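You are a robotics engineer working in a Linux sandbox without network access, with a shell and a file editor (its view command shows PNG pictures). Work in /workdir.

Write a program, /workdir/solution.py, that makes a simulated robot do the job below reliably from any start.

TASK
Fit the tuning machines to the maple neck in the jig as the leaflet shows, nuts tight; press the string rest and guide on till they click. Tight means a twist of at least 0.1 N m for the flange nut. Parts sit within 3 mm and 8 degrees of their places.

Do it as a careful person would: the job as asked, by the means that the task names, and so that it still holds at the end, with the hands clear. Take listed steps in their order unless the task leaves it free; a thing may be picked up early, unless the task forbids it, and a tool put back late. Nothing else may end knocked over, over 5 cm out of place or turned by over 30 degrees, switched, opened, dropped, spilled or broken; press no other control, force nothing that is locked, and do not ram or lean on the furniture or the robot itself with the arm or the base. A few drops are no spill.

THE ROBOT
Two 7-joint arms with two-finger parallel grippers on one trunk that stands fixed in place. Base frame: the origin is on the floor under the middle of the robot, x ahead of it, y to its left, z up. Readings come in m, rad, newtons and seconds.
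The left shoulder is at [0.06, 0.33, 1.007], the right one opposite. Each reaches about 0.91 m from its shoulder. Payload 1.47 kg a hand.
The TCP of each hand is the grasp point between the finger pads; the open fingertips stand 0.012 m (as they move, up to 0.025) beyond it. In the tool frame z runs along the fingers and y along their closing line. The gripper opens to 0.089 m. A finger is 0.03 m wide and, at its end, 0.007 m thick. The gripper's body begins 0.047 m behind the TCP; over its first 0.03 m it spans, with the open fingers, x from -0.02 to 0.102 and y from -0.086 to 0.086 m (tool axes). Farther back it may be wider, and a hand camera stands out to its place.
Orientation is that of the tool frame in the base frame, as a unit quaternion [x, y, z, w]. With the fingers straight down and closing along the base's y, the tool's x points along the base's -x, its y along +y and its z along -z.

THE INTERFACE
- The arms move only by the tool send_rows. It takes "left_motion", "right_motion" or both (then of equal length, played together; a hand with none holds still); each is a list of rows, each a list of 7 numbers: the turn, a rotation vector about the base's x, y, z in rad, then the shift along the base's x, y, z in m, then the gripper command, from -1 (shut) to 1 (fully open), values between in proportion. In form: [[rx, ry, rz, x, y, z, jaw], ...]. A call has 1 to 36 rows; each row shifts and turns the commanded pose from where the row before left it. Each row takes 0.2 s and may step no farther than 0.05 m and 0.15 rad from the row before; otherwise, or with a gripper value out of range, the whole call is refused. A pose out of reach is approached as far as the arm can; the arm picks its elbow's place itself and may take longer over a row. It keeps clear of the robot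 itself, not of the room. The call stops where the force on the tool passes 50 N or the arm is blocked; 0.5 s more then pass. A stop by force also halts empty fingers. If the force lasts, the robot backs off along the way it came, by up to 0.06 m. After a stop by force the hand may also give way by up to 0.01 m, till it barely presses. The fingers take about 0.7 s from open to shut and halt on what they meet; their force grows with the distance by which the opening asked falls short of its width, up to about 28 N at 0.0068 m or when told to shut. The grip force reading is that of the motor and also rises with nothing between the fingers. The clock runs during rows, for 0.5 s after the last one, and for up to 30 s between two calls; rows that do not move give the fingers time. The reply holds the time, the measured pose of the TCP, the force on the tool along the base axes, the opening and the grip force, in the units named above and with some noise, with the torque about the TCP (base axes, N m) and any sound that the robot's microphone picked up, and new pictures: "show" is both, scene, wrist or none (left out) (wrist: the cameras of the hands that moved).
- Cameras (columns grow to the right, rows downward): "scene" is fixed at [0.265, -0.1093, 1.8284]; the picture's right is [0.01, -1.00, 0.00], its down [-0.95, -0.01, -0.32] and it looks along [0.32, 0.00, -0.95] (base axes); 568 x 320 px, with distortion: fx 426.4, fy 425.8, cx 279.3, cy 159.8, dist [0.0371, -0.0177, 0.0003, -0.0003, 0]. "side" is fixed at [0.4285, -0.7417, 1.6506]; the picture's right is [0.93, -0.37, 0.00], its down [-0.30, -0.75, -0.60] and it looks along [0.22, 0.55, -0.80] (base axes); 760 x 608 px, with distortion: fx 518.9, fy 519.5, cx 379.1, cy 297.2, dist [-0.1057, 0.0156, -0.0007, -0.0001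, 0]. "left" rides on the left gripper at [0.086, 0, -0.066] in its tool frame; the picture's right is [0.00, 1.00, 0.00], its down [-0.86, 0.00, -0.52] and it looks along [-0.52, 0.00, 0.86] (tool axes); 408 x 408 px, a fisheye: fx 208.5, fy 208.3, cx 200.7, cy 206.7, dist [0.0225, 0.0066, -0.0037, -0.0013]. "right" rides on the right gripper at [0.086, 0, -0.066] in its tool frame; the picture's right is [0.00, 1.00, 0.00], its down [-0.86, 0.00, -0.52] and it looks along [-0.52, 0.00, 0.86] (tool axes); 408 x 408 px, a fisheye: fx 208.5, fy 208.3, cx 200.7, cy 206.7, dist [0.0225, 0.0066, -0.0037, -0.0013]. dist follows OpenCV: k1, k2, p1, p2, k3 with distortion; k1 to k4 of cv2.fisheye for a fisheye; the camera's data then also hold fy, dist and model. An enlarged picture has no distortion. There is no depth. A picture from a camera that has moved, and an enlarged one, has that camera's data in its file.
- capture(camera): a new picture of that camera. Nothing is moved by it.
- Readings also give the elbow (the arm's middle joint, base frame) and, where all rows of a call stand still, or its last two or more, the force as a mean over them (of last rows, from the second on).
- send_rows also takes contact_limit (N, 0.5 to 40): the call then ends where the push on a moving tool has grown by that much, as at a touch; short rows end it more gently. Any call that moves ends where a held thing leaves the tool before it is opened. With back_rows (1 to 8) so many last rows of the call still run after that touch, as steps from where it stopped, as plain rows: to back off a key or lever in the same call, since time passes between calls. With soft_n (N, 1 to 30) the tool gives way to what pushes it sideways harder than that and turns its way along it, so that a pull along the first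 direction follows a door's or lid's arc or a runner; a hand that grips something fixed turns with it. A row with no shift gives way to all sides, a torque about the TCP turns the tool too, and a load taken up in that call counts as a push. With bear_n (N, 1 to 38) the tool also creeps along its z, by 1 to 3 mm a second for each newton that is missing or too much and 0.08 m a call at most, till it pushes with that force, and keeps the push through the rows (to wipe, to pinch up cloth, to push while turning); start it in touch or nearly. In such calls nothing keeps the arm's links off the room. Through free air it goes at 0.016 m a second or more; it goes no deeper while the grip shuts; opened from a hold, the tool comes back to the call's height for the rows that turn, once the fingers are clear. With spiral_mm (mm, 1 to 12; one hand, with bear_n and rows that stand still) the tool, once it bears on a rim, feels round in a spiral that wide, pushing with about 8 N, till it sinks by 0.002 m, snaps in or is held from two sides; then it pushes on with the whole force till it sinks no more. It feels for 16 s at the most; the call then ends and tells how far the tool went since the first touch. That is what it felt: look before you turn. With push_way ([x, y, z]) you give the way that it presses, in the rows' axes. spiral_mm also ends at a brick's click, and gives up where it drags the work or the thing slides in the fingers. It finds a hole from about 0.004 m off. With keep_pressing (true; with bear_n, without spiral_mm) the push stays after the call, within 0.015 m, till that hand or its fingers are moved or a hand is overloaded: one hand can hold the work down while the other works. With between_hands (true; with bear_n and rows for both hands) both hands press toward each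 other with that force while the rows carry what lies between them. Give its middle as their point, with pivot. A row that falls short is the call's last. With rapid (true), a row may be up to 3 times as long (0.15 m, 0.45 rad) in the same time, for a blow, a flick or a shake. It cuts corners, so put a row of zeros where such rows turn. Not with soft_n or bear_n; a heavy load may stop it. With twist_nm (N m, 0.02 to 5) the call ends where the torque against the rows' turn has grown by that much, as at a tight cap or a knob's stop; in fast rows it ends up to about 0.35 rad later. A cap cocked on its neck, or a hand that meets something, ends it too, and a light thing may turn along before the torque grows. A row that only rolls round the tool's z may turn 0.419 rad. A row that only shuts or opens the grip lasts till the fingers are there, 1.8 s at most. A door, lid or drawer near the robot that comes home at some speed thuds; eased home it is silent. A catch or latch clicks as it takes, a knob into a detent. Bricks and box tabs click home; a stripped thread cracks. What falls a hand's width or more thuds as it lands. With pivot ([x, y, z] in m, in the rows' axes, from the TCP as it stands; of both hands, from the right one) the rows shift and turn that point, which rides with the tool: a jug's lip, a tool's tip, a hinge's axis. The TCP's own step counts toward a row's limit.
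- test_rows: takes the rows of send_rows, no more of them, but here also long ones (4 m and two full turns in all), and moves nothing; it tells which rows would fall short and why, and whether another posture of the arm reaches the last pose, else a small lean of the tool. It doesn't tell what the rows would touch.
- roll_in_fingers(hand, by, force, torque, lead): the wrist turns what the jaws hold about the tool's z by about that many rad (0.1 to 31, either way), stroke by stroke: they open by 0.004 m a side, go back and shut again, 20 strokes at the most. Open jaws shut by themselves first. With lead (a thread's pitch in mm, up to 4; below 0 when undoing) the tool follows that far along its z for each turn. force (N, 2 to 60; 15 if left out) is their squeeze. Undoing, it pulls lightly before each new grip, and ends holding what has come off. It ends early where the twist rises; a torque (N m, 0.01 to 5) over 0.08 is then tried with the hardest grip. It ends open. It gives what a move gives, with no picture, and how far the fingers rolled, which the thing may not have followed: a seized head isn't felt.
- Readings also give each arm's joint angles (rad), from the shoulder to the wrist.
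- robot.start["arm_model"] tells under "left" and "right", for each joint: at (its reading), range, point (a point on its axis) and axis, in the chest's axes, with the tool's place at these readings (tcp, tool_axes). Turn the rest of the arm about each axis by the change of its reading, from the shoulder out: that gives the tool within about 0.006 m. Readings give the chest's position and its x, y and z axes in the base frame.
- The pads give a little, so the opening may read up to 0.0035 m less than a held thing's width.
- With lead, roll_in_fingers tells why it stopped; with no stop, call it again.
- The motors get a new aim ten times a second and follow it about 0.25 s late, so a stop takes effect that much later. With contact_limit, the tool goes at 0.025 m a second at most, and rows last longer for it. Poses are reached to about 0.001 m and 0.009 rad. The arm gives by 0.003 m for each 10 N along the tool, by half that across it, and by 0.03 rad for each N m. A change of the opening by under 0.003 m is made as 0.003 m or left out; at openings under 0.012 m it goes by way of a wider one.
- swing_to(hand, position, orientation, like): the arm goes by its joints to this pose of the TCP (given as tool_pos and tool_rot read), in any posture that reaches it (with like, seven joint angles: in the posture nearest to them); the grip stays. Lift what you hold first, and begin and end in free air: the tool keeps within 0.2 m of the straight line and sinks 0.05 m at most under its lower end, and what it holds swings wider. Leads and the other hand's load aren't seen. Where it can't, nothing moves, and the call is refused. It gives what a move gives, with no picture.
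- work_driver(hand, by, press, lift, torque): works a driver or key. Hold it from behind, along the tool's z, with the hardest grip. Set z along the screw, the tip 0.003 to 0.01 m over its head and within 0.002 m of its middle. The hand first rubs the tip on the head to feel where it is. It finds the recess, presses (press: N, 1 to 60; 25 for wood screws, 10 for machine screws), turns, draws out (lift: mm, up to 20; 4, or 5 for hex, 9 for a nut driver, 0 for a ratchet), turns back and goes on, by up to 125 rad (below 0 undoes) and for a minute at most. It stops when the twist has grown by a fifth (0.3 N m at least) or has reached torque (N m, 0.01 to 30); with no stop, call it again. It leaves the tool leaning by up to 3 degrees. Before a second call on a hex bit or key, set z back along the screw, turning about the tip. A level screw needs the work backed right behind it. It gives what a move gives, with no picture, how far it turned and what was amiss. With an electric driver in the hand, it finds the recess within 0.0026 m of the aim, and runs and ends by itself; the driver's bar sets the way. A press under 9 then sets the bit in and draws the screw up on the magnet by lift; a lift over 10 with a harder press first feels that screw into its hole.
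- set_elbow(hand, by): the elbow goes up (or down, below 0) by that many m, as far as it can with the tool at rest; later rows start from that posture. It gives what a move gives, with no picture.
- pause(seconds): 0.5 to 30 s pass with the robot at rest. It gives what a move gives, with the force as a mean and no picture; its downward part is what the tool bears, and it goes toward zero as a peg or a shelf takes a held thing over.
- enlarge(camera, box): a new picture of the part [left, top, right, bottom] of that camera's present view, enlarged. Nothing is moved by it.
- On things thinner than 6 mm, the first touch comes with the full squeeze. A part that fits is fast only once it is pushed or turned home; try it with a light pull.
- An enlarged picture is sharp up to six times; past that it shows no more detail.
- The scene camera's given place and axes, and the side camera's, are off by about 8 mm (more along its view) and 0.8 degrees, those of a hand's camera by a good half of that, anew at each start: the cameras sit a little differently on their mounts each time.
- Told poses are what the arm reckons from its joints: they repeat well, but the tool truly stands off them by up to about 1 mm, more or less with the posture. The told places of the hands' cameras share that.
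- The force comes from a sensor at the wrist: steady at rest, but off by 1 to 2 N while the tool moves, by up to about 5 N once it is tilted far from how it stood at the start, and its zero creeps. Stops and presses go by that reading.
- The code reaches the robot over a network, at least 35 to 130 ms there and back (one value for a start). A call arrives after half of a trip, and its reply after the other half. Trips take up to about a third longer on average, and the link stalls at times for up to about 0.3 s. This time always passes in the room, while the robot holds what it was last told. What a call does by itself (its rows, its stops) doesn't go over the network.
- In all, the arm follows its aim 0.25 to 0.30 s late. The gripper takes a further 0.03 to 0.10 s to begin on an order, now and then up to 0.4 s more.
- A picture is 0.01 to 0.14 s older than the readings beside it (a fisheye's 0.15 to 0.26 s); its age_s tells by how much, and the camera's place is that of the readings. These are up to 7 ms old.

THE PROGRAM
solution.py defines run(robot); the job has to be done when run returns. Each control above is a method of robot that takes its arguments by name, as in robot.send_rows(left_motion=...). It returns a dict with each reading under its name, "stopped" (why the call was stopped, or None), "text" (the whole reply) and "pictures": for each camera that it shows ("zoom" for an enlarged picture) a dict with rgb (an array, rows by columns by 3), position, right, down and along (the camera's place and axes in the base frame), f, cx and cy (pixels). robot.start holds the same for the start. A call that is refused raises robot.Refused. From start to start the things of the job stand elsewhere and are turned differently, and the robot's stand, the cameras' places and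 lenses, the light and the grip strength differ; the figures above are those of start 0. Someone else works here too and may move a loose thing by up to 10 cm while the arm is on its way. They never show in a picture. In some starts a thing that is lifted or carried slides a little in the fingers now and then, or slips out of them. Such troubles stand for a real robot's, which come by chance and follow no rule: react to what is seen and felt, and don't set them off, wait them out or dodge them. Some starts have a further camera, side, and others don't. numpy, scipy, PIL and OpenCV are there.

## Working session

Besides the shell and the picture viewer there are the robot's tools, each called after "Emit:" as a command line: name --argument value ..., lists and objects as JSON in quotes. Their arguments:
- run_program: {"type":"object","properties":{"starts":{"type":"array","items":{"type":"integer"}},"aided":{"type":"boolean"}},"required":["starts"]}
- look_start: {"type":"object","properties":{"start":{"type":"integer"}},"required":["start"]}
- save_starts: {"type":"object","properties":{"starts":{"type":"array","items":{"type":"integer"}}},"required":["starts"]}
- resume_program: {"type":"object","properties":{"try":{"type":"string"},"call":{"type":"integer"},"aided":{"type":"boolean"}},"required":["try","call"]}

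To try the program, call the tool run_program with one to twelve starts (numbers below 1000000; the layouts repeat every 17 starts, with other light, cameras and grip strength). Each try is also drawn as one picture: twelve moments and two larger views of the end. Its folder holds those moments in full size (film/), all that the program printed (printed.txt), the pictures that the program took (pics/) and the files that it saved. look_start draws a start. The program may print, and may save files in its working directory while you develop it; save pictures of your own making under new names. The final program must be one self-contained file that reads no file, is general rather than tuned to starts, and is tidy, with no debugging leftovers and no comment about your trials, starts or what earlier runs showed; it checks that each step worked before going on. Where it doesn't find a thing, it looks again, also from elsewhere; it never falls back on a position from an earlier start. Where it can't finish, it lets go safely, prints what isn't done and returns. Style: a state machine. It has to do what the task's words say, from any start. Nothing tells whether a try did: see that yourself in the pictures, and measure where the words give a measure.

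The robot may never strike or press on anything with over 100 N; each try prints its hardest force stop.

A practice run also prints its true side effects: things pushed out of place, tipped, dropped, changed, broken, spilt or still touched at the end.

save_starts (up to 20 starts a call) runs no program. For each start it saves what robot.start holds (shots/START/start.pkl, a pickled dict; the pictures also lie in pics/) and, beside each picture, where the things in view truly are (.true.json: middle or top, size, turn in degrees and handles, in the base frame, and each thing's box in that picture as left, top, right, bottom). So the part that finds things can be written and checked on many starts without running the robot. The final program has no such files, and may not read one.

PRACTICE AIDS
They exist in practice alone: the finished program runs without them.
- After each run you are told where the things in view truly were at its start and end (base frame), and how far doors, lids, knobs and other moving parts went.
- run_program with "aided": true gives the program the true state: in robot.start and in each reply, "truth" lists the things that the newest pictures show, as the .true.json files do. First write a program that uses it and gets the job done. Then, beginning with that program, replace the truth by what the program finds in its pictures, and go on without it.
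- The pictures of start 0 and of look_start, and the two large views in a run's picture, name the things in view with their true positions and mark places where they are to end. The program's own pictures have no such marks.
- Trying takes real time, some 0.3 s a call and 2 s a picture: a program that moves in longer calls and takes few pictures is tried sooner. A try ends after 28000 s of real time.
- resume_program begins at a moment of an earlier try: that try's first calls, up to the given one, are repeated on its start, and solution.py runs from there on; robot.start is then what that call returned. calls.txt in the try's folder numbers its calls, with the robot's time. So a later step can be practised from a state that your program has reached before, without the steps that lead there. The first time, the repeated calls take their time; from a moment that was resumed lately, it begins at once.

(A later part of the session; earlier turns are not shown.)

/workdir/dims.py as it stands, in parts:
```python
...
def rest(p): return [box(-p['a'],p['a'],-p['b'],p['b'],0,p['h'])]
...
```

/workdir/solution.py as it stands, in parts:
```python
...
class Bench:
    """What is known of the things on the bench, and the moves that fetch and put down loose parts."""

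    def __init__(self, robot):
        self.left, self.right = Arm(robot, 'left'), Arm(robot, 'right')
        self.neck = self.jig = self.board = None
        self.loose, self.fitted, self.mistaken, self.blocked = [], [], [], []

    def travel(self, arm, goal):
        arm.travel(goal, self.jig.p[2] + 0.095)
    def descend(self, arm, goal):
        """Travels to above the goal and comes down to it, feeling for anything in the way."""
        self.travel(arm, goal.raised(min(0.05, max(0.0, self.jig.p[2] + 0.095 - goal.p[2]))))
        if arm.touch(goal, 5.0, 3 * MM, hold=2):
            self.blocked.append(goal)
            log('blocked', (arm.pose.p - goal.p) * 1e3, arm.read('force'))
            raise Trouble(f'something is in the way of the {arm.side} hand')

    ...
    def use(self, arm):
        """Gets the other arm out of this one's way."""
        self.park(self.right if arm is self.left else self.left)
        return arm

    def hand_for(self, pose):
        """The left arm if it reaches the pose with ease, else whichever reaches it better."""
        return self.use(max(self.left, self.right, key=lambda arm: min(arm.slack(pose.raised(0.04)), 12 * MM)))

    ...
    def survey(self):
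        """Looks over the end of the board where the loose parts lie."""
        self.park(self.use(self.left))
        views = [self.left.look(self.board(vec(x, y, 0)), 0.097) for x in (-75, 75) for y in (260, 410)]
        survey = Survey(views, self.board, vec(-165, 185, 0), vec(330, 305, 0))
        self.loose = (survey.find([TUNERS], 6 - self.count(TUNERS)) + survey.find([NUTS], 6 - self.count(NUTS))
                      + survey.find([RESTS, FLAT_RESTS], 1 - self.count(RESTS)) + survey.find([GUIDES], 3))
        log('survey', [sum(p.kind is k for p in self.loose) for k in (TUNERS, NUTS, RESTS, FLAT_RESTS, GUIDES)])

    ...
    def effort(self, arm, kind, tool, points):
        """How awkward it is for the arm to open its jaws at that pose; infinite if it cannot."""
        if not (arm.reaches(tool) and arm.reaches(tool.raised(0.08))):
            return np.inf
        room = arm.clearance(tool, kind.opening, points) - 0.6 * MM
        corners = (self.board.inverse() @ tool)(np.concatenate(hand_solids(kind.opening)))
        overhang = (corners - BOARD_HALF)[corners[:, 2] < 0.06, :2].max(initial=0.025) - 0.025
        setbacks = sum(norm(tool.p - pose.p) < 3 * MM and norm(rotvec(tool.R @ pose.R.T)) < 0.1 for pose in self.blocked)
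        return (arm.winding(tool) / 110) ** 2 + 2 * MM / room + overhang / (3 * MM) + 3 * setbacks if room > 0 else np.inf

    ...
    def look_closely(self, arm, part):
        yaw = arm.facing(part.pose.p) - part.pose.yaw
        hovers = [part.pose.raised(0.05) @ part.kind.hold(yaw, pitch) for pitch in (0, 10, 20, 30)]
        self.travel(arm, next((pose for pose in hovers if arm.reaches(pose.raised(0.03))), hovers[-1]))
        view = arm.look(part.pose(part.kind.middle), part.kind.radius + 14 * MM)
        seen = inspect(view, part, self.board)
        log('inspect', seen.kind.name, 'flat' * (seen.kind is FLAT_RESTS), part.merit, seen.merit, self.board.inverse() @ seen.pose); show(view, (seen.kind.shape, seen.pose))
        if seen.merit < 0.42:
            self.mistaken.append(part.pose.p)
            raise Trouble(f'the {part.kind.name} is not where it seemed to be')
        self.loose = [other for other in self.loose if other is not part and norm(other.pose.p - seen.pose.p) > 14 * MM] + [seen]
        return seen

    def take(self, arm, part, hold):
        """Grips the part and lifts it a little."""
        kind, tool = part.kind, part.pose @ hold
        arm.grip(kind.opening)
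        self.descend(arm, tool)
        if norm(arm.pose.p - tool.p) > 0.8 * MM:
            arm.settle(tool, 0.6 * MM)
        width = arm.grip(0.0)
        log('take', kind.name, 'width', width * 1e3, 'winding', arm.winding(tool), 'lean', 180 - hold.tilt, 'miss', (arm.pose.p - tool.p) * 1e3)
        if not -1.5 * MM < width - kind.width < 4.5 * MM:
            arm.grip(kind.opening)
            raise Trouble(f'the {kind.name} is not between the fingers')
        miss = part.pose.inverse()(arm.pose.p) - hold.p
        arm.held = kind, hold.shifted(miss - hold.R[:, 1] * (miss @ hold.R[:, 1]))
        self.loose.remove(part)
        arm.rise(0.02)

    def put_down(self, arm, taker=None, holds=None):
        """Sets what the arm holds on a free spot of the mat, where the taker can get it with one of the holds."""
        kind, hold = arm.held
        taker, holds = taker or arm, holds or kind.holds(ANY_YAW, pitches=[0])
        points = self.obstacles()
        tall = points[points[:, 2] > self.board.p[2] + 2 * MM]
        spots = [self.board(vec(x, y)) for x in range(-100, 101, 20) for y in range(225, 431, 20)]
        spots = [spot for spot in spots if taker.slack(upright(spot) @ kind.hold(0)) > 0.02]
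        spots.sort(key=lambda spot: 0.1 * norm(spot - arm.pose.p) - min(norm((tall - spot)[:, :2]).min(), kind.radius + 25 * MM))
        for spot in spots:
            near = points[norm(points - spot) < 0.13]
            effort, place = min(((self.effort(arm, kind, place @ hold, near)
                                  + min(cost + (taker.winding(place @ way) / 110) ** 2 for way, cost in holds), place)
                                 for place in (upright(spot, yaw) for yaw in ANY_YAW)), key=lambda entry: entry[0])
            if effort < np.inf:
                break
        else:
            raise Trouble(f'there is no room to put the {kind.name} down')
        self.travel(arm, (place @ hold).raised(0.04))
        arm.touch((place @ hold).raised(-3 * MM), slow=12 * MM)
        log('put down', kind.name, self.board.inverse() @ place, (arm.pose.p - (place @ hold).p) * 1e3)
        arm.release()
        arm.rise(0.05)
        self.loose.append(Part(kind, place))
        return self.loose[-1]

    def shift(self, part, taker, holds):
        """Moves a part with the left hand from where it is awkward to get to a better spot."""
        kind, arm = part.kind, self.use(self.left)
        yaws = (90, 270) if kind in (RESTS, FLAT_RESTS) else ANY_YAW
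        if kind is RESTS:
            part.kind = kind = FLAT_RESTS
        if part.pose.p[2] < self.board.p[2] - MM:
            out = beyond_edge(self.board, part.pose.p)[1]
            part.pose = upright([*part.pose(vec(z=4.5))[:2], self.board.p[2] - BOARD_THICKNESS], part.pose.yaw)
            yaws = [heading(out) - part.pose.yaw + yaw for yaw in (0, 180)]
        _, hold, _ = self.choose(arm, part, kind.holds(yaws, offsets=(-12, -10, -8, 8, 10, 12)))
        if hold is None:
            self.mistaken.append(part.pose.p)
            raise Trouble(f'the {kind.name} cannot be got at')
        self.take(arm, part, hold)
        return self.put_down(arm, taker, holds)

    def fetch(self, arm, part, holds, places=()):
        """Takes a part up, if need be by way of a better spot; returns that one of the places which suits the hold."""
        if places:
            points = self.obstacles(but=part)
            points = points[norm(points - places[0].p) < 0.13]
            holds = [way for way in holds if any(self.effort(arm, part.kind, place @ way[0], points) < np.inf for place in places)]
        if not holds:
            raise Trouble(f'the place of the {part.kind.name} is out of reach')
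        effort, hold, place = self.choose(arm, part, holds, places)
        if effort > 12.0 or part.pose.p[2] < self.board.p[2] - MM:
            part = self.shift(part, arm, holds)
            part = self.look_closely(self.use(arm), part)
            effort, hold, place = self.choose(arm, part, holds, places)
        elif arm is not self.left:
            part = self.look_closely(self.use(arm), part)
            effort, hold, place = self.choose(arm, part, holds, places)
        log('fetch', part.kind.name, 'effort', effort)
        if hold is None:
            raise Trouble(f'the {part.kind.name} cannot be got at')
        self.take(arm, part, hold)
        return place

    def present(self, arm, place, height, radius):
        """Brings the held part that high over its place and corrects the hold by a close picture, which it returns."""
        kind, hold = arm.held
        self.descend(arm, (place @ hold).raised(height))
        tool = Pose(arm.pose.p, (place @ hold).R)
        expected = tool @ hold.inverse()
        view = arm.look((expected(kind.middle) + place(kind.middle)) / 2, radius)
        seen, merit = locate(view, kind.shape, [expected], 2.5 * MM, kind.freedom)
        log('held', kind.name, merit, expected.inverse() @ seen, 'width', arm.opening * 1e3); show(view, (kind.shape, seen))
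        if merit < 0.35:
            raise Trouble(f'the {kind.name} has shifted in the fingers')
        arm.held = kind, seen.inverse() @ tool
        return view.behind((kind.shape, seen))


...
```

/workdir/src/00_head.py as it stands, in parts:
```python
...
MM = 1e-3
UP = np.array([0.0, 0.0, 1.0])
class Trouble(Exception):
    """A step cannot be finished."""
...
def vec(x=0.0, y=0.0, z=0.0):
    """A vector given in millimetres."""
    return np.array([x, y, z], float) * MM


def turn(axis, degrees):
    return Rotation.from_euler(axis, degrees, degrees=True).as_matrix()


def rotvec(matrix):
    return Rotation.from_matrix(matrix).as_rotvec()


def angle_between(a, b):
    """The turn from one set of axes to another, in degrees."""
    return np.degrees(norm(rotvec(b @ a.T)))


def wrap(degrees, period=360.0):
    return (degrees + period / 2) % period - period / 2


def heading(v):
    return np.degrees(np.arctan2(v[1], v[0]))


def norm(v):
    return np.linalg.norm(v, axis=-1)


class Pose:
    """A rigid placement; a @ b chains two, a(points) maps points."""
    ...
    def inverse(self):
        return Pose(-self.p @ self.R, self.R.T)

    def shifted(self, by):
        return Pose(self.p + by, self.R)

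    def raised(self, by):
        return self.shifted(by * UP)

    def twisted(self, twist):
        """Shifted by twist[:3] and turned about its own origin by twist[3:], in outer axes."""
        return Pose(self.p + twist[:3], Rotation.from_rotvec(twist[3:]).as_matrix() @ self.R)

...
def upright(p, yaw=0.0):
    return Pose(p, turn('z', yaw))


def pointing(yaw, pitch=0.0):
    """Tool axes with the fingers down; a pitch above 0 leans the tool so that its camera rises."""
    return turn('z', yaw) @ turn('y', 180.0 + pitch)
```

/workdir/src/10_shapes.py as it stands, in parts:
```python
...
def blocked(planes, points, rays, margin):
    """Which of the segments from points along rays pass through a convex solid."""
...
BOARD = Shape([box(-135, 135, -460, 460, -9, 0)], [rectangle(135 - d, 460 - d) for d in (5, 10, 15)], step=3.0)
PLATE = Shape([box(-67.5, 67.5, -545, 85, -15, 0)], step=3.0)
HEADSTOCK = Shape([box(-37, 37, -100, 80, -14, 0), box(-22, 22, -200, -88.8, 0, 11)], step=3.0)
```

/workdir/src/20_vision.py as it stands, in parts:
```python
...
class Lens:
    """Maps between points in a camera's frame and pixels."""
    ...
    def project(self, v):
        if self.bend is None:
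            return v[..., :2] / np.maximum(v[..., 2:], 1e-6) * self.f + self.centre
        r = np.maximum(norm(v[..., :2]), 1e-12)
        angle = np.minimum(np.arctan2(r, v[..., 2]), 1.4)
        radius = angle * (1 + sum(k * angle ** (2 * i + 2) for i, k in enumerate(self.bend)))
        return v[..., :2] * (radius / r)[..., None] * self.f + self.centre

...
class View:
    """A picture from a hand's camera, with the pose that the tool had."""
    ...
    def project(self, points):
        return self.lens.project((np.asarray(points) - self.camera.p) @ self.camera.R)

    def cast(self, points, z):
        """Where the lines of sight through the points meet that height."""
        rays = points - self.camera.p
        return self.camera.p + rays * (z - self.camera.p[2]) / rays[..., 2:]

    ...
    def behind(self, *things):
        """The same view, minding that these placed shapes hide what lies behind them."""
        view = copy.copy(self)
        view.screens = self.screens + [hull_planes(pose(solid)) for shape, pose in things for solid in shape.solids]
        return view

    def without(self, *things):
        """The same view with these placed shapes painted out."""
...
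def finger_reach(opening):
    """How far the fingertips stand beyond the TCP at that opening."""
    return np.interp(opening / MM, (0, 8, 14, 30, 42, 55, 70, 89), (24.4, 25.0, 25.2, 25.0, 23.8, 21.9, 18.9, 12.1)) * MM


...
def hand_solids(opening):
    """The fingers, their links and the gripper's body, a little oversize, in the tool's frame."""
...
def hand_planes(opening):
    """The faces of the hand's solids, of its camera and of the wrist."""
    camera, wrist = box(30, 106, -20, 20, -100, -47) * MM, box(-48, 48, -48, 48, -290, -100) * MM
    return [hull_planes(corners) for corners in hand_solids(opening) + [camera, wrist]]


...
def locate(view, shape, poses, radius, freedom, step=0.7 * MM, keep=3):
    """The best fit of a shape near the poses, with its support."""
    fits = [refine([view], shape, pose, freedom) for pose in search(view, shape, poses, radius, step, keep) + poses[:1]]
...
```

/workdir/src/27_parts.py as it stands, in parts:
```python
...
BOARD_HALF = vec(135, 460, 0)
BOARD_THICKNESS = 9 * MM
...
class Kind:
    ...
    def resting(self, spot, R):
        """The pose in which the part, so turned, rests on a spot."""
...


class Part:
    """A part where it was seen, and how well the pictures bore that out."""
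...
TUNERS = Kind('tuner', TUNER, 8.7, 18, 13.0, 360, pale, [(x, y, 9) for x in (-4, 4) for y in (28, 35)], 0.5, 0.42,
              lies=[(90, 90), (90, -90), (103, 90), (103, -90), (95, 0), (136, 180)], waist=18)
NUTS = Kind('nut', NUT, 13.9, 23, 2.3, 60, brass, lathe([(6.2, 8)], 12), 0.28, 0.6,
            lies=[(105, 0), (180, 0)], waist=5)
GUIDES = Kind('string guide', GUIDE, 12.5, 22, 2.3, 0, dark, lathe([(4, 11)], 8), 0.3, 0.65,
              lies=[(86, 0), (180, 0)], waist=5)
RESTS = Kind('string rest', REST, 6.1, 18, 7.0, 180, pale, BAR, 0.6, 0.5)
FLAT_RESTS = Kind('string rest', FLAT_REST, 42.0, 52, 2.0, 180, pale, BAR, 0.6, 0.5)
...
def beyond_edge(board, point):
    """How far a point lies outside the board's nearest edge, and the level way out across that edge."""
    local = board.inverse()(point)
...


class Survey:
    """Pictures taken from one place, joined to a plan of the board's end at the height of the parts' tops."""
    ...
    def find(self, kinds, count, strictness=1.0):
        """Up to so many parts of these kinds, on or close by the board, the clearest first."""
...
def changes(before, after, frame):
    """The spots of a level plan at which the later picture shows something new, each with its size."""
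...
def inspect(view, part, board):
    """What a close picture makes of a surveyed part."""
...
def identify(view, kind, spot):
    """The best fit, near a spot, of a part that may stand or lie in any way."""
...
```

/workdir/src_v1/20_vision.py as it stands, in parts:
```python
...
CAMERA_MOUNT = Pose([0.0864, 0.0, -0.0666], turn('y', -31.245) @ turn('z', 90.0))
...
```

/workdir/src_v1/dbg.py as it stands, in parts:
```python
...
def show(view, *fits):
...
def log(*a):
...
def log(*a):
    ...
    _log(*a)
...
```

View /workdir/pics/a.png

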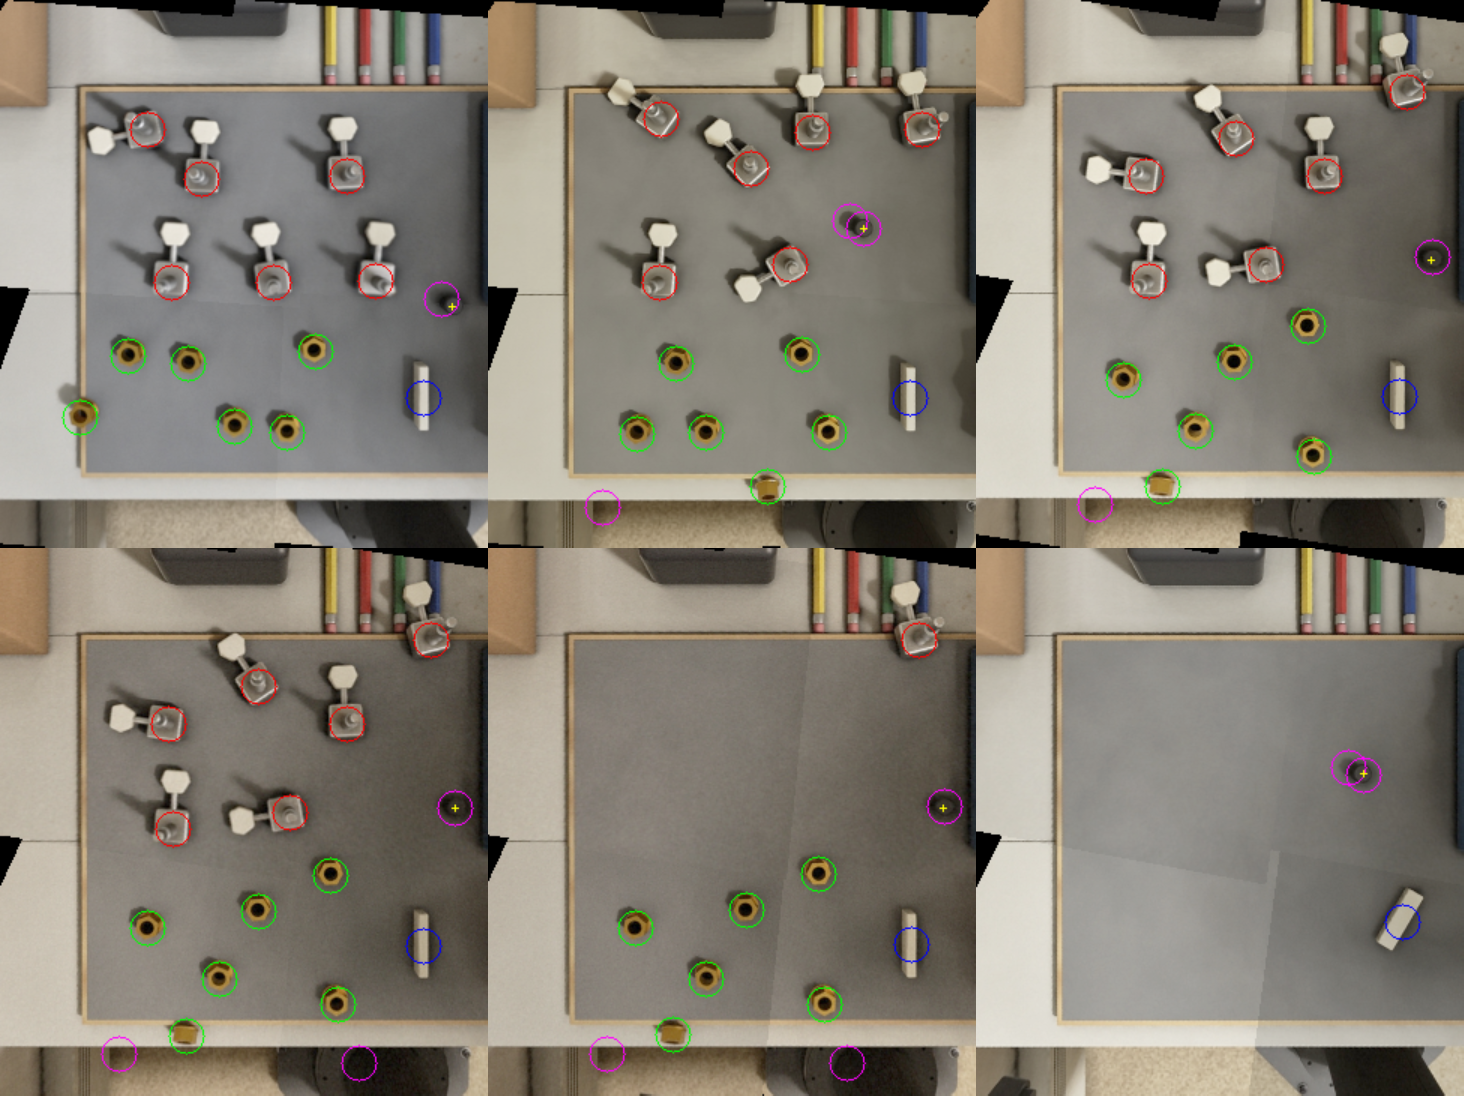

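```bash
cd /workdir; grep -h finish runs/034_*/log.txt | sed 's/.*finish//' | awk '{print}' | cut -c1-140 | head -60; tail -12 runs/036_start1/log.txt | cut -c1-170
```

```text
 2171.59 width 14.10 14.40 [6.7, 9.1, 11.1, 12.0, 11.2, 18.2]
 2173.86 width 14.10 14.40 [9.9, 8.8, 10.8, 11.8, 15.8, 15.8, 16.8]
 2167.89 width 14.10 14.10 [13.2, 12.2, 12.3, 18.3]
 2173.46 width 14.10 14.40 [7.0, 8.0, 6.0, 10.0, 11.9, 12.9, 17.9]
 2170.21 width 14.10 14.10 [4.0, 6.0, 10.0, 8.0, 14.0, 17.0]
 2170.97 width 14.10 14.40 [10.5, 9.3, 10.2, 13.1, 14.8, 17.9]
 2171.99 width 14.00 14.00 [5.8, 6.9, 8.9, 9.9, 7.1, 18.1]
 2175.15 width 14.00 14.40 [2.0, 6.0, 7.0, 11.0, 10.0, 15.0, 16.0, 20.0]
 2174.09 width 14.00 14.40 [5.9, 6.9, 7.0, 10.9, 14.0, 14.0, 16.9]
 2175.57 width 14.00 14.40 [6.1, 9.1, 3.9, 10.1, 14.0, 15.0, 13.0, 18.0]
 2169.74 width 14.00 14.00 [3.9, 9.9, 12.0, 13.0, 17.0]
 2173.71 width 14.00 14.40 [7.0, 8.0, 11.0, 11.9, 15.0, 9.0, 19.0]
 2173.19 width 14.00 14.00 [5.0, 2.0, 11.0, 11.0, 12.0, 16.0, 19.0]
 2177.38 width 14.00 14.50 [4.0, 6.0, 6.0, 13.0, 12.0, 14.0, 11.0, 14.0, 20.0]
 2177.05 width 14.00 14.50 [8.0, 8.1, 9.1, 11.0, 15.1, 12.0, 14.0, 14.0, 20.1]
 2173.34 width 14.00 14.00 [7.9, 7.9, 10.9, 10.9, 6.0, 14.0, 21.0]
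 2173.28 width 14.00 14.00 [5.1, 7.1, 10.1, 14.0, 11.1, 16.0]
 2171.44 width 14.00 14.00 [12.0, 7.0, 11.0, 5.9, 18.0]
 2173.70 width 14.00 14.00 [5.0, 9.0, 9.0, 9.0, 13.0, 12.0, 20.0]
 2170.19 width 14.00 14.00 [5.0, 7.0, 9.0, 10.0, 10.0, 17.0]
 2172.37 width 14.00 14.00 [8.0, 4.0, 10.0, 11.0, 11.0, 12.0, 19.0]
 2175.42 width 14.00 14.30 [9.2, 11.1, 5.1, 12.1, 12.1, 15.1, 15.1, 19.1]
 2173.03 width 14.00 14.00 [8.1, 9.1, 10.1, 6.0, 12.0, 15.0, 18.9]
 2176.42 width 14.00 14.30 [9.1, 5.0, 9.1, 12.0, 15.0, 14.0, 13.0, 15.0, 16.1]
 2167.96 width 14.00 14.00 [6.0, 9.0, 9.0, 12.0, 8.0, 18.0]
 2171.89 width 14.00 14.00 [8.1, 6.1, 10.0, 12.1, 13.0, 17.0]
 2169.88 width 14.00 14.40 [7.1, 10.9, 8.9, 10.9, 17.9]
 2171.39 width 14.00 14.40 [9.0, 7.0, 8.0, 14.1, 10.0, 17.0]
 2179.85 width 14.00 14.40 [8.0, 7.0, 12.1, 9.0, 10.0, 13.0, 12.0, 11.9, 11.9, 17.9]
 2170.80 width 14.00 14.40 [6.1, 6.0, 10.0, 11.0, 10.0, 8.0, 17.0]
 2169.45 width 14.10 14.10 [6.0, 5.0, 3.0, 13.0, 11.0, 17.9]
 2179.55 width 14.10 14.30 [5.0, 6.0, 6.0, 12.0, 14.0, 13.0, 12.0, 15.0, 15.0, 19.0]
 2169.71 width 14.10 14.10 [6.0, 15.0, 8.0, 8.0, 16.0]
 2171.85 width 14.10 14.10 [8.0, 8.9, 10.0, 11.9, 16.0, 18.0]
 2174.90 width 14.10 14.10 [10.9, 13.9, 11.9, 15.9, 17.9]
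 2170.97 width 14.10 14.10 [3.9, 9.9, 9.9, 12.9, 15.9, 16.8]
 149.23 width 14.00 14.00 [1.0, -0.0, 1.0, 1.0, 1.0, 2.0, 2.0, 1.0, 2.0, 2.0, -0.0, 1.0, 1.0, 1.0, 1.0]
 2175.70 width 14.00 14.40 [7.0, 12.0, 10.0, 9.0, 12.0, 14.0, 15.0, 21.0]
 2176.09 width 14.00 14.40 [3.0, 6.0, 13.0, 4.0, 6.0, 12.0, 11.0, 21.0]
 2172.82 width 14.00 14.00 [10.1, 8.1, 10.1, 11.1, 8.0, 15.1, 19.1]
 2170.99 width 14.00 14.00 [4.9, 3.8, 9.8, 11.8, 14.8, 18.8]
 2178.17 width 14.00 14.40 [7.0, 7.0, 8.0, 13.0, 12.0, 11.0, 13.0, 16.0, 15.0, 20.0]
 2171.65 width 14.00 14.00 [12.0, 9.0, 9.0, 19.0]
 2177.58 width 14.10 14.40 [9.0, 7.0, 11.0, 8.0, 13.0, 14.0, 13.0, 15.0, 20.0]
 2175.81 width 14.10 14.40 [9.9, 10.9, 11.8, 12.9, 11.9, 11.9, 13.9, 17.9]
 2177.79 width 14.10 14.40 [7.9, 10.8, 9.9, 10.8, 14.9, 14.9, 15.9, 13.0, 17.9]
 2174.00 width 14.10 14.40 [4.0, 9.0, 11.0, 13.0, 13.0, 16.0, 18.0]
 2171.85 width 14.10 14.40 [7.0, 9.0, 9.0, 11.0, 11.0, 20.0]
 2171.20 width 14.10 14.40 [2.0, 7.0, 9.9, 9.9, 14.0, 17.0]
 2169.79 width 14.10 14.10 [1.0, 10.0, 7.0, 7.0, 16.0]
 2178.83 width 14.10 14.30 [8.9, 9.9, 3.9, 9.9, 13.0, 11.0, 14.0, 12.0, 14.0, 23.0]
 2171.73 width 14.10 14.10 [6.0, 6.0, 10.0, 14.0, 8.0, 11.0, 18.0]
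 2175.34 width 14.10 14.30 [2.0, 7.0, 4.0, 7.0, 14.0, 13.0, 15.0, 17.0]
 2177.91 width 14.10 14.30 [4.9, 9.0, 8.0, 9.9, 13.0, 15.0, 14.0, 12.0, 17.0]
 2172.85 width 14.10 14.10 [7.0, 13.0, 8.0, 12.0, 17.0]
 2169.68 width 14.00 14.00 [7.0, 8.0, 8.0, 9.0, 18.0]
 2171.71 width 14.00 14.00 [8.1, 8.1, 12.1, 11.1, 9.1, 18.1]
 2173.32 width 14.00 14.00 [1.0, 8.0, 10.0, 8.0, 14.0, 10.0, 19.0]
 2173.52 width 14.00 14.00 [4.0, 7.9, 9.0, 8.0, 9.0, 14.0, 17.0]
 2177.34 width 14.00 14.30 [11.0, 10.0, 12.0, 13.0, 12.0, 15.0, 18.0]
 220 c107 v15 J pitch 0.55 0.2 0 35 [12, 4, 4, 148, 3, -7, -3] [132, 312, 1295]
 222 c108 v15 J pitch 0.55 0.2 0 68 [10, 29, 5, 154, 0, -70, -2] [244, 293, 1238]
 226 c110 v15 J up [24, 14, -9, 117, 3, 50, -2] [173, 290, 1280]
 227 c111 v15 J swing 1.3 s miss [ 0.3 -0.1  0.2] [18, -17, 0, 130, 0, 66, 0] [28, 340, 1303]
 232 c113 v15 J pitch 0.45 0.2 -40 35 [33, -12, -19, 154, 61, 23, -100] [60, 351, 1304]
 234 c114 v15 J pitch 0.45 0.2 -40 68 [31, -3, -37, 157, 104, 58, -154] [99, 343, 1302]
 238 c116 v15 J up [21, -3, -3, 138, 0, 45, -40] [95, 319, 1302]
 239 c117 v15 J swing 1.5 s miss [0.4 0.1 0. ] [18, -17, 1, 130, 0, 67, 0] [28, 340, 1303]
 244 c119 v15 J pitch 0.62 0.25 0 35 [11, 13, -2, 135, 4, -3, -3] [175, 310, 1281]
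 247 c120 v15 J pitch 0.62 0.25 0 68 [3, 33, 6, 142, 1, -63, -3] [261, 315, 1226]
 250 c122 v15 J up [14, 24, -6, 102, 3, 54, -2] [224, 297, 1253]
 252 c123 v15 J swing 1.6 s miss [-0.8 -0.3  0.1] [19, -17, -1, 131, 0, 66, 0] [26, 342, 1302]
```

```bash
cd /workdir; cat > src/30_arm.py <<'EOF'
# ---------------------------------------------------------------- arms

FULL_OPENING = 0.089
DOWNWARD = [0.0, 0.0, -1.0]


def righted(tool):
    """The same pose, but with the fingers straight down if they lean far."""
    return tool if tool.tilt > 145.0 else Pose(tool.p, pointing(tool.yaw))


class Arm:
    """One arm with its gripper and its camera; held is a kind of part and the tool's pose in that part's frame."""

    def __init__(self, robot, side):
        self.robot, self.side, self.reading = robot, side, robot.start
        self.shoulder = np.array(robot.start['chest position']) + robot.start['arm_model'][side]['point'][0]
        self.outward = np.sign(self.shoulder[1])
        self.lens = Lens(robot.start['pictures'][side])
        self.mount = CAMERA_MOUNT
        self.held, self.clicked = None, False
        self.aim = self.pose
        self.jaw = float(np.clip(2 * self.opening / FULL_OPENING - 1, -1, 1))

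    # ---- readings

    def read(self, name):
        return np.array(self.reading[f'{self.side}_{name}'], float)

    @property
    def pose(self):
        return Pose(self.read('tool_pos'), Rotation.from_quat(self.read('tool_rot')).as_matrix())

    @property
    def opening(self):
        return float(self.read('width'))

    def call(self, control, **arguments):
        """Uses one of the robot's controls, minding clicks and slips; returns why it was stopped, if it was."""
        self.reading = getattr(self.robot, control)(**arguments)
        self.clicked |= 'snap' in str(self.reading.get('heard'))
        stopped = self.reading['stopped'] or ''
        if self.held and ('left the tool' in stopped or self.opening < 0.4 * self.held[0].width):
            name, self.held, self.aim = self.held[0].name, None, self.pose
            raise Trouble(f'the {name} has slipped out of the fingers')
        return stopped

    # ---- reach

    def wrist(self, pose):
        """The way from the shoulder to the wrist with the tool at that pose."""
        return pose.p - 0.247 * pose.R[:, 2] - self.shoulder

    def slack(self, pose):
        """How much farther out the arm could still reach than to that pose."""
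        wrist = self.wrist(pose)
        along = wrist @ pose.R[:, 2]
        return 0.647 - np.hypot(along, np.sqrt(max(wrist @ wrist - along ** 2, 0.0)) - 0.076)

    def facing(self, point):
        """The tool's yaw over that point with the last joint in the middle of its range."""
        return heading(point - self.shoulder) + 180.0

    def winding(self, pose):
        """How far the last joint stands from the middle of its range at that pose, in degrees."""
        return wrap(pose.yaw - self.facing(pose.p))

    def reaches(self, pose):
        """Whether the arm gets there with some slack, and without swinging its elbow out near the shoulder."""
        least = np.interp(norm(self.wrist(pose)[:2]), (0.22, 0.27, 0.36), (60.0, -20.0, -155.0))
        return self.slack(pose) > 6 * MM and least < self.outward * self.winding(pose) < 155.0

    def clearance(self, pose, opening, points):
        """How near the hand at that pose comes to the points, up to 1 cm."""
        local = pose.inverse()(points[norm(points - pose.p) < (0.15 if pose.tilt > 145.0 else 0.3)])
        return min((local @ planes[:, :3].T + planes[:, 3]).max(1).min(initial=0.01) for planes in hand_planes(opening))

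    # ---- moves

    def send(self, poses, hold=0, **options):
        """Plays the poses as rows; tells whether a stop ended them early."""
        poses = list(poses)
        poses += [poses[-1] if poses else self.aim] * hold
        for first in range(0, len(poses), 36):
            path = [self.aim] + poses[first:first + 36]
            rows = [[*rotvec(b.R @ a.R.T).tolist(), *(b.p - a.p).tolist(), self.jaw] for a, b in zip(path, path[1:])]
            stopped = self.call('send_rows', **{f'{self.side}_motion': rows}, **options)
            if "row's line" in stopped:
                way = (path[-1].p - path[0].p) / max(norm(path[-1].p - path[0].p), 1e-9)
                self.aim = path[0].shifted(way * (way @ (self.pose.p - path[0].p)))
            else:
                self.aim = self.pose if stopped else path[-1]
            if stopped:
                return True
        return False

    def trim(self):
        """At rest in free air: draws the reckoned aim toward where the tool really stands."""
        miss = np.r_[self.pose.p - self.aim.p, rotvec(self.pose.R @ self.aim.R.T)]
        self.aim = self.aim.twisted(miss * (1.0 if norm(miss[:3]) > 1.5 * MM or norm(miss[3:]) > 0.025 else 0.4))

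    def path(self, start, goal, step=0.04):
        """Poses along a straight line; the tool turns the way round that the last joint allows."""
        spin = wrap(goal.yaw - start.yaw)
        if abs(spin) > 25.0:
            now = self.winding(start)
            if angle_between(start.R, self.aim.R) < 1.0:
                joint = self.outward * np.degrees(self.read('joint angles')[6])
                now = joint + wrap(now - joint)
            spin += 360.0 * round((self.winding(goal) - now - spin) / 360.0)
        lean = rotvec(start.R.T @ turn('z', -spin) @ goal.R)
        count = np.ceil(max(norm(goal.p - start.p) / step, (abs(np.radians(spin)) + norm(lean)) / 0.145) - 1e-6)
        return [Pose(start.p + t * (goal.p - start.p),
                     turn('z', t * spin) @ start.R @ Rotation.from_rotvec(t * lean).as_matrix())
                for t in np.arange(1, count + 1) / max(count, 1)]

    def go(self, *goals, step=0.04):
        """Moves through free air by way of the goals and comes to rest."""
        poses = []
        for goal in goals:
            poses += self.path(poses[-1] if poses else self.aim, goal, step)
        if self.send(poses, hold=4):
            raise Trouble(f'the {self.side} arm was stopped on its way')
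        self.trim()

    def travel(self, goal, height):
        """Goes to the goal by way of that height."""
        first, last = (pose.raised(max(0.0, height - pose.p[2])) for pose in (self.aim, goal))
        self.go(first, righted(first), righted(last), last, goal)

    def swing(self, goal):
        """Goes by the joints to a goal in free air, which also brings the arm back to its usual posture."""
        posture = np.radians([-self.outward * heading(goal.p - self.shoulder), -15, 0, 125, 0, 70, 0])
        try:
            self.call('swing_to', hand=self.side, position=goal.p.tolist(),
                      orientation=Rotation.from_matrix(goal.R).as_quat().tolist(), like=posture.tolist())
            self.aim = goal
            self.trim()
        except self.robot.Refused:
            self.go(goal)

    def settle(self, goal, within=0.4 * MM):
        """Brings the tool to rest within that distance, sideways, of the goal."""
        self.go(goal)
        for _ in range(3):
            miss = self.pose.p - goal.p
            if norm(miss[:2]) < within and abs(miss[2]) < 2 * within:
                return
            self.go(goal.raised(2 * MM), goal)

    def rise(self, by):
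        """Draws the tool straight up, from where it really stands."""
        self.aim = Pose(self.pose.p, self.aim.R)
        self.go(self.aim.raised(min(by, 8 * MM)), self.aim.raised(by), step=0.015)

    # ---- touching

    def touch(self, goal, force=3.0, slow=8 * MM, hold=0):
        """Moves toward the goal, over the last stretch slowly; tells whether something was met on the way."""
        way = self.aim.p - goal.p
        poses = self.path(self.aim, goal.shifted(way * slow / norm(way)), 5 * MM) if norm(way) > slow else []
        return self.send(poses + self.path(poses[-1] if poses else self.aim, goal, 1.5 * MM), hold, contact_limit=force)

    def feel_in(self, goal, within):
        """Lowers what is held to the goal, feeling round for the hole if it lands on a rim; tells whether it is in."""
        self.touch(goal.raised(-2 * MM), slow=12 * MM)
        log('down', (self.pose.p - goal.p) * 1e3, self.read('force'))
        if self.pose.p[2] - goal.p[2] > within:
            self.send([], hold=3, bear_n=7, spiral_mm=2.5, push_way=DOWNWARD)
            log('spiral', (self.pose.p - goal.p) * 1e3, self.read('force'), (self.reading['stopped'] or '')[28:70])
        return self.pose.p[2] - goal.p[2] < within

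    def press(self, forces):
        """Bears down with each of the forces in turn till something clicks; tells whether it has."""
        for force in forces:
            if not self.clicked:
                self.send([], hold=6, bear_n=force, soft_n=2, push_way=DOWNWARD)
                log('press', force, self.pose.p * 1e3, self.read('force'))
        return self.clicked

    def grip(self, opening):
        """Drives the jaws to that opening, or onto what lies between them, and returns the opening reached."""
        self.jaw = float(np.clip(2 * opening / FULL_OPENING - 1, -1, 1))
        self.send([], hold=2)
        return self.opening

    def release(self):
        opening, self.held = self.held[0].opening, None
        self.grip(opening)

    # ---- looking

    def look(self, point=None, radius=0.0):
        """A whole picture, or one enlarged to that radius about a point."""
        if point is None:
            data = self.robot.capture(camera=self.side)['pictures'][self.side]
        else:
            camera = self.pose @ self.mount
            half = int(np.clip(self.lens.f[0] * radius / norm(point - camera.p), 34, 130))
            x, y = np.clip(self.lens.project(camera.inverse()(point)), half, self.lens.size - half).astype(int).tolist()
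            data = self.robot.enlarge(camera=self.side, box=[x - half, y - half, x + half, y + half])['pictures']['zoom']
        return View(data, self.read('tool_pos'), self.mount, self.opening)

    def viewpoint(self, point, distance, angle, winding=0.0):
        """The tool's pose from which the camera sees a point that many degrees off the tool's axis."""
        R, a = pointing(self.facing(point) + winding), np.radians(angle)
        return Pose(point - R @ (self.mount.p + distance * np.array([-np.sin(a), 0.0, np.cos(a)])), R)


EOF
cat > src/40_bench.py <<'EOF'
# ---------------------------------------------------------------- the bench

JIG_BESIDE_NECK = Pose(vec(133, 0, -11))
BOARD_UNDER_JIG = Pose(vec(-55, -100, -15))
VANTAGES = vec(0, 335), vec(45, 290), vec(-10, 380)
ANY_YAW = range(0, 360, 15)
CARRYING_HEIGHT, PASSING_HEIGHT = 0.11, 0.095
STEEPEST_PITCH = 68.0


class Bench:
    """What is known of the things on the bench, and the moves that find, fetch and put down loose parts."""

    def __init__(self, robot):
        self.left, self.right = Arm(robot, 'left'), Arm(robot, 'right')
        self.neck = self.jig = self.board = None
        self.loose, self.fitted = [], []
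        self.doubted, self.blocked = [], []
        self.reference, self.vain_searches = [], 0

    # ---- getting about

    def travel(self, arm, goal):
        arm.travel(goal, self.jig.p[2] + (CARRYING_HEIGHT if arm.held else PASSING_HEIGHT))

    def descend(self, arm, goal):
        """Travels to above the goal and comes down to it, feeling for anything in the way."""
        self.travel(arm, goal.raised(np.clip(self.jig.p[2] + PASSING_HEIGHT - goal.p[2], 0.0, 0.05)))
        if arm.touch(goal, 5.0, 3 * MM, hold=2):
            self.blocked.append(goal)
            log('blocked', (arm.pose.p - goal.p) * 1e3, arm.read('force'))
            raise Trouble(f'something is in the way of the {arm.side} hand')

    def retire(self, arm, goal):
        """Goes half of the way to a goal high above the bench and swings the rest."""
        if norm(goal.p - arm.pose.p) > 5 * MM or angle_between(goal.R, arm.pose.R) > 3.0:
            start = arm.aim.raised(max(0.0, self.jig.p[2] + CARRYING_HEIGHT - arm.aim.p[2]))
            poses = arm.path(righted(start), goal) or [goal]
            self.travel(arm, poses[len(poses) // 2])
            arm.swing(goal)

    def park(self, arm):
        self.retire(arm, Pose(arm.shoulder + vec(340, 0, 80), pointing(180)))

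    def use(self, arm):
        """Gets the other arm out of this one's way."""
        self.park(self.right if arm is self.left else self.left)
        return arm

    def hand_for(self, pose):
        """The left arm if it reaches the pose with ease, else whichever reaches it better."""
        return self.use(max(self.left, self.right, key=lambda arm: min(arm.slack(pose.raised(0.04)), 12 * MM)))

    # ---- choosing a hold

    def fixtures(self):
        return (HEADSTOCK, self.neck), (PLATE, self.jig), (BOARD, self.board)

    def obstacles(self, but=None):
        return np.concatenate([pose(shape.points) for shape, pose in self.fixtures()]
                              + [part.points[::3] for part in self.loose + self.fitted if part is not but])

    def effort(self, arm, kind, tool, points):
        """How awkward it is for the arm to open its jaws at that pose; infinite if it cannot."""
        if not (arm.reaches(tool) and arm.reaches(tool.raised(self.jig.p[2] + CARRYING_HEIGHT - tool.p[2]))):
            return np.inf
        room = arm.clearance(tool, kind.opening, points) - 0.6 * MM
        if room <= 0.0:
            return np.inf
        corners = (self.board.inverse() @ tool)(np.concatenate(hand_solids(kind.opening)))
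        overhang = (corners - BOARD_HALF)[corners[:, 2] < 0.06, :2].max(initial=0.025) - 0.025
        setbacks = sum(norm(tool.p - pose.p) < 3 * MM and angle_between(tool.R, pose.R) < 6.0 for pose in self.blocked)
        return (arm.winding(tool) / 110) ** 2 + 2 * MM / room + overhang / (3 * MM) + 3 * setbacks

    def bound_for(self, arm, part, holds, places):
        """Those holds with which the arm can set the part on one of the places, with that effort added."""
        points = self.obstacles(but=part)
        holds = [(hold, cost + min(self.effort(arm, part.kind, place @ hold, points) for place in places))
                 for hold, cost in holds]
        return [(hold, cost) for hold, cost in holds if cost < np.inf]

    def choose(self, arm, part, holds):
        """The least effort with which the arm takes the part, and the hold for that."""
        best, points = (np.inf, None), self.obstacles(but=None if part.toppled else part)
        for hold, cost in sorted(holds, key=lambda way: way[1]):
            if cost < best[0]:
                cost += self.effort(arm, part.kind, part.pose @ hold, points)
                best = (cost, hold) if cost < best[0] else best
        return best

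    def handiest(self, arm, places):
        """That one of the places on which the arm most easily sets what it holds."""
        (kind, hold), points = arm.held, self.obstacles()
        return min(places, key=lambda place: self.effort(arm, kind, place @ hold, points))

    # ---- looking for parts

    def wanted(self, kind):
        """How many parts of that kind are still to be fitted."""
        return kind.count - sum(part.kind.name == kind.name for part in self.fitted)

    def doubts(self, kind, spot):
        """How often a part of that kind has been sought at that spot in vain."""
        return sum(name == kind.name and norm((spot - other)[:2]) < 8 * MM for name, other in self.doubted)

    def look_out(self, vantage):
        """Brings the left hand's camera high over a point of the board."""
        self.retire(self.use(self.left), self.left.viewpoint(self.board(vantage), 0.30, 8))

    def overview(self):
        """Two whole pictures that between them show the loose parts, the nests and the table round them."""
        self.look_out(VANTAGES[0])
        first = self.left.look()
        self.left.go(self.left.viewpoint(self.board(VANTAGES[0]), 0.30, 8, 90))
        return [first, self.left.look()]

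    def survey(self):
        """Looks over the end of the board where the loose parts lie."""
        self.look_out(VANTAGES[self.vain_searches % len(VANTAGES)])
        survey = Survey([self.left.look(self.board(vec(x, y)), 0.097) for x in (-75, 75) for y in (260, 410)], self.board)
        self.loose = []
        for kind in TUNERS, NUTS, RESTS, GUIDES:
            refuted = [spot for name, spot in self.doubted if name == kind.name and self.doubts(kind, spot) > 1]
            self.loose += survey.find(kind, self.wanted(kind) * (3 if kind is GUIDES else 1), refuted)
        log('survey', [sum(p.kind is k for p in self.loose) for k in (TUNERS, NUTS, RESTS, FLAT_RESTS, GUIDES)])
        return survey

    def landing(self, view, point):
        """Where the line of sight through a point meets the headstock, the jig, the board or the table."""
        for shape, pose in self.fixtures():
            spot = view.cast(point, pose.p[2])
            if (np.abs(pose.inverse()(spot) - shape.solids[0].mean(0)) < np.ptp(shape.solids[0], axis=0) / 2)[:2].all():
                return spot
        return view.cast(point, self.board.p[2] - BOARD_THICKNESS)

    def look_down(self, kind, spot):
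        """The best fit, in a picture from above, of a part that stands or lies in any way near a spot."""
        arm = self.use(self.left)
        poses = [arm.viewpoint(spot, 0.2, angle) for angle in (5, 15, -5, 25, -15, 35)]
        if not any(map(arm.reaches, poses)):
            return Part(kind, upright(spot), 0.0)
        self.travel(arm, next(filter(arm.reaches, poses)))
        view = arm.look(spot, kind.radius + 40 * MM).without(*[part.placed for part in self.loose + self.fitted])
        seen = identify(view, kind, self.landing(view, spot))
        ground = self.landing(view, seen.pose(seen.kind.middle))
        if abs(ground[2] - seen.points[:, 2].min()) > 4 * MM:
            seen = identify(view, kind, ground)
        log('look down', seen.kind.name, seen.merit, self.board.inverse() @ seen.pose)
        show(view, seen.placed)
        return seen

    def look_closely(self, arm, part):
        """Looks at a part from close by, and from above if that leaves a doubt."""
        yaw = arm.facing(part.pose.p) - part.pose.yaw
        hovers = [part.pose.raised(0.05) @ part.kind.hold(yaw, pitch) for pitch in (0, 10, 20, -10, -20, 30)]
        self.travel(self.use(arm), next((pose for pose in hovers if arm.reaches(pose.raised(0.03))), hovers[-1]))
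        view = arm.look(part.pose(part.kind.middle), part.kind.radius + 14 * MM)
        seen = inspect(view, part, self.board)
        log('inspect', seen.kind.name, 'flat' * (seen.kind is FLAT_RESTS), part.merit, seen.merit, self.board.inverse() @ seen.pose)
        show(view, seen.placed)
        self.loose = [other for other in self.loose if other is not part and norm(other.pose.p - seen.pose.p) > 14 * MM]
        if not seen.sure or self.doubts(part.kind, part.pose.p):
            seen = max(seen, self.look_down(part.kind, part.pose(part.kind.middle)), key=lambda fit: fit.merit)
        if not seen.sure:
            self.doubted += [(part.kind.name, part.pose.p)] * 2
            raise Trouble(f'the {part.kind.name} is not where it seemed to be')
        self.loose.append(seen)
        return seen

    def hunt(self, kind, survey):
        """Looks for a stray part wherever the bench has changed, and where the survey showed something like one."""
        known, changed = [part.placed for part in self.loose + self.fitted], []
        for before, after in zip(self.reference, self.overview()):
            changed += [(size, self.landing(after, spot))
                        for size, spot in changes(before, after.without(*known), self.board)]
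        spots = [spot for _, spot in sorted(changed, key=lambda change: -change[0])]
        log('hunt', [(size, (self.board.inverse()(spot) * 1e3).round().tolist()) for size, spot in changed])
        for spot in spots + [part.pose.p for part in survey.find(kind, 3, strictness=0.5)]:
            if self.doubts(kind, spot) < 2:
                seen = self.look_down(kind, spot)
                if seen.sure and self.doubts(kind, seen.pose.p) < 3:
                    self.loose.append(seen)
                    return seen
                self.doubted += [(kind.name, spot)] * 2
        return None

    def pick_out(self, kind, effort=lambda part: 0.0):
        """Surveys the loose parts and returns one of that kind: a stray one if there is any, else the handiest."""
        survey = self.survey()
        parts = [part for part in self.loose if part.kind.name == kind.name]
        stray = self.hunt(kind, survey) if len(parts) < self.wanted(kind) else None
        if stray:
            return stray
        if not parts:
            self.doubted, self.vain_searches = [], self.vain_searches + 1
            raise Trouble(f'no {kind.name} is to be seen')
        return self.look_closely(self.left, min(parts, key=lambda part: min(effort(part), 20.0) - 8 * part.merit
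                                                + 30 * self.doubts(kind, part.pose.p)))

    # ---- handling parts

    def take(self, arm, part, hold):
        """Grips the part and lifts it a little."""
        self.doubted.append((part.kind.name, part.pose.p))
        if hold is None:
            raise Trouble(f'the {part.kind.name} cannot be got at')
        kind, tool = part.kind, part.pose @ hold
        self.use(arm).grip(kind.opening)
        self.descend(arm, tool)
        if norm(arm.pose.p - tool.p) > 0.8 * MM:
            arm.settle(tool, 0.6 * MM)
        width = arm.grip(0.0)
        log('take', kind.name, 'width', width * 1e3, 'winding', arm.winding(tool), 'lean', 180 - tool.tilt, 'miss', (arm.pose.p - tool.p) * 1e3)
        if not -3 * MM < width - kind.width < 4.5 * MM:
            raise Trouble(f'the {kind.name} is not between the fingers')
        miss = part.pose.inverse()(arm.pose.p) - hold.p
        arm.held = kind, hold.shifted(miss - hold.R[:, 1] * (miss @ hold.R[:, 1]))
        self.doubted.pop()
        self.loose.remove(part)
        arm.rise(0.02)

    def put_down(self, arm, places=None):
        """Sets what the arm holds on a free spot of the mat; places gives a spot's poses for it, with their costs."""
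        (kind, hold), points = self.use(arm).held, self.obstacles()

        def as_held(spot):
            turns = [turn('z', yaw) if hold.tilt > 140.0 else pointing(yaw) @ hold.R.T for yaw in ANY_YAW]
            return [(kind.resting(spot, R), 0.0) for R in turns]

        tall = points[points[:, 2] > self.board.p[2] + 2 * MM]
        spots = [self.board(vec(x, y)) for x in range(-100, 101, 20) for y in range(225, 431, 20)]
        spots.sort(key=lambda spot: 0.1 * norm(spot - arm.pose.p)
                   - min(norm((tall - spot)[:, :2]).min(), kind.radius + 25 * MM))
        for spot in spots:
            options = [(cost + self.effort(arm, kind, place @ hold, points), place)
                       for place, cost in (places or as_held)(spot)]
            effort, place = min(options, key=lambda option: option[0], default=(np.inf, None))
            if effort < np.inf:
                break
        else:
            raise Trouble(f'there is no room to put the {kind.name} down')
        goal = place @ hold
        self.travel(arm, goal.raised(0.045))
        arm.touch(goal.raised(-4 * MM), slow=30 * MM)
        log('put down', kind.name, self.board.inverse() @ place, (arm.pose.p - goal.p) * 1e3)
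        if arm.pose.p[2] - goal.p[2] > 30 * MM:
            self.blocked.append(goal)
            raise Trouble(f'the {kind.name} does not come down on the mat')
        arm.release()
        arm.rise(0.05)
        self.loose.append(Part(kind, place))
        return place

    def places_for(self, taker, holds):
        """A function that gives the upright poses on a spot, each with the taker's effort for its best hold there."""
        def cost(place):
            return min((cost + (taker.winding(place @ hold) / 110) ** 2 for hold, cost in holds
                        if taker.reaches((place @ hold).raised(0.04)) and taker.slack(place @ hold) > 0.025), default=np.inf)

        return lambda spot: [(upright(spot, yaw), cost(upright(spot, yaw))) for yaw in ANY_YAW]

    def shift(self, part, taker, holds):
        """Moves a part with the left hand from where it is awkward to get to a better spot."""
        (beyond, out), yaws = beyond_edge(self.board, part.pose.p), ANY_YAW
        if part.kind in RESTS.stances:
            part.kind, yaws = FLAT_RESTS, (90, 270)
        elif part.kind is NUTS and part.pose.p[2] < self.board.p[2] - MM and beyond < 15 * MM:
            part.pose = upright([*part.pose(vec(z=4.5))[:2], self.board.p[2] - BOARD_THICKNESS], part.pose.yaw)
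            yaws = [heading(out) - part.pose.yaw + yaw for yaw in (0, 180)]
        _, hold = self.choose(self.left, part, part.kind.holds(yaws, offsets=(-12, -10, -8, 8, 10, 12)))
        self.take(self.left, part, hold)
        self.put_down(self.left, self.places_for(taker, holds))

    def stand_up(self, part):
        """Takes a fallen part across its axis and tips it onto its foot, or else turns it so that it can be."""
        kind, arm, axis = part.kind, self.left, part.pose.R[:, 2]
        inverted = axis[2] < -0.95
        waist = np.r_[part.pose(kind.waist * UP)[:2], part.points[:, 2].min() + finger_reach(kind.width) + 1.5 * MM]
        holds = [(part.pose.inverse() @ Pose(waist, pointing(yaw + (way > 0) * 180)) @ Pose(vec(way * offset)),
                  offset / 2 + 30 * (way < 0))
                 for yaw in (ANY_YAW if inverted else [heading(axis)]) for way in (1, -1) for offset in (11, 14, 17)]
        _, hold = self.choose(arm, part, holds)
        self.take(arm, part, hold)

        def tipped(spot):
            place = kind.resting(spot, pointing(arm.facing(spot), STEEPEST_PITCH) @ hold.R.T)
            return [(place, 0.0)] if norm((spot - arm.shoulder)[:2]) > 0.47 else []

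        def turned(spot):
            return [(kind.resting(spot, pointing(arm.facing(spot) + way) @ hold.R.T), 0.0) for way in (-90, 90)]

        self.put_down(arm, tipped if inverted or hold.R[2, 0] > 0.0 else turned)

    def fetch(self, arm, part, holds, places=()):
        """Takes a part up with a hold that suits one of the places; tells if it has, or has only made it easier to get."""
        kind = part.kind
        holds = self.bound_for(arm, part, holds, places) if places else holds
        if not holds:
            raise Trouble(f'the place of the {kind.name} is out of reach')
        if part.toppled:
            self.stand_up(part)
            return False
        effort, hold = self.choose(arm, part, holds)
        log('fetch', kind.name, 'effort', effort, 'least', min(cost for _, cost in holds))
        off_mat = abs(part.pose.p[2] - self.board.p[2]) > MM or part.pose.tilt > 5.0
        if off_mat or effort > min(cost for _, cost in holds) + 9.0:
            self.shift(part, arm, holds)
            return False
        if arm is self.right:
            part = self.look_closely(arm, part)
            _, hold = self.choose(arm, part, holds if part.kind is kind else [])
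        self.take(arm, part, hold)
        return True

    def present(self, arm, place, height, radius):
        """Brings the held part that high over its place and corrects the hold by a close picture, which it returns."""
        kind, hold = arm.held
        self.descend(arm, (place @ hold).raised(height))
        tool = Pose(arm.pose.p, (place @ hold).R)
        expected = tool @ hold.inverse()
        view = arm.look((expected(kind.middle) + place(kind.middle)) / 2, radius)
        seen, merit = locate(view, kind.shape, [expected], 2.5 * MM, kind.freedom)
        log('held', kind.name, merit, expected.inverse() @ seen, 'width', arm.opening * 1e3)
        show(view, (kind.shape, seen))
        if merit < 0.35:
            raise Trouble(f'the {kind.name} has shifted in the fingers')
        arm.held = kind, seen.inverse() @ tool
        return view.behind((kind.shape, seen))


EOF
```

```text
(no output)
```

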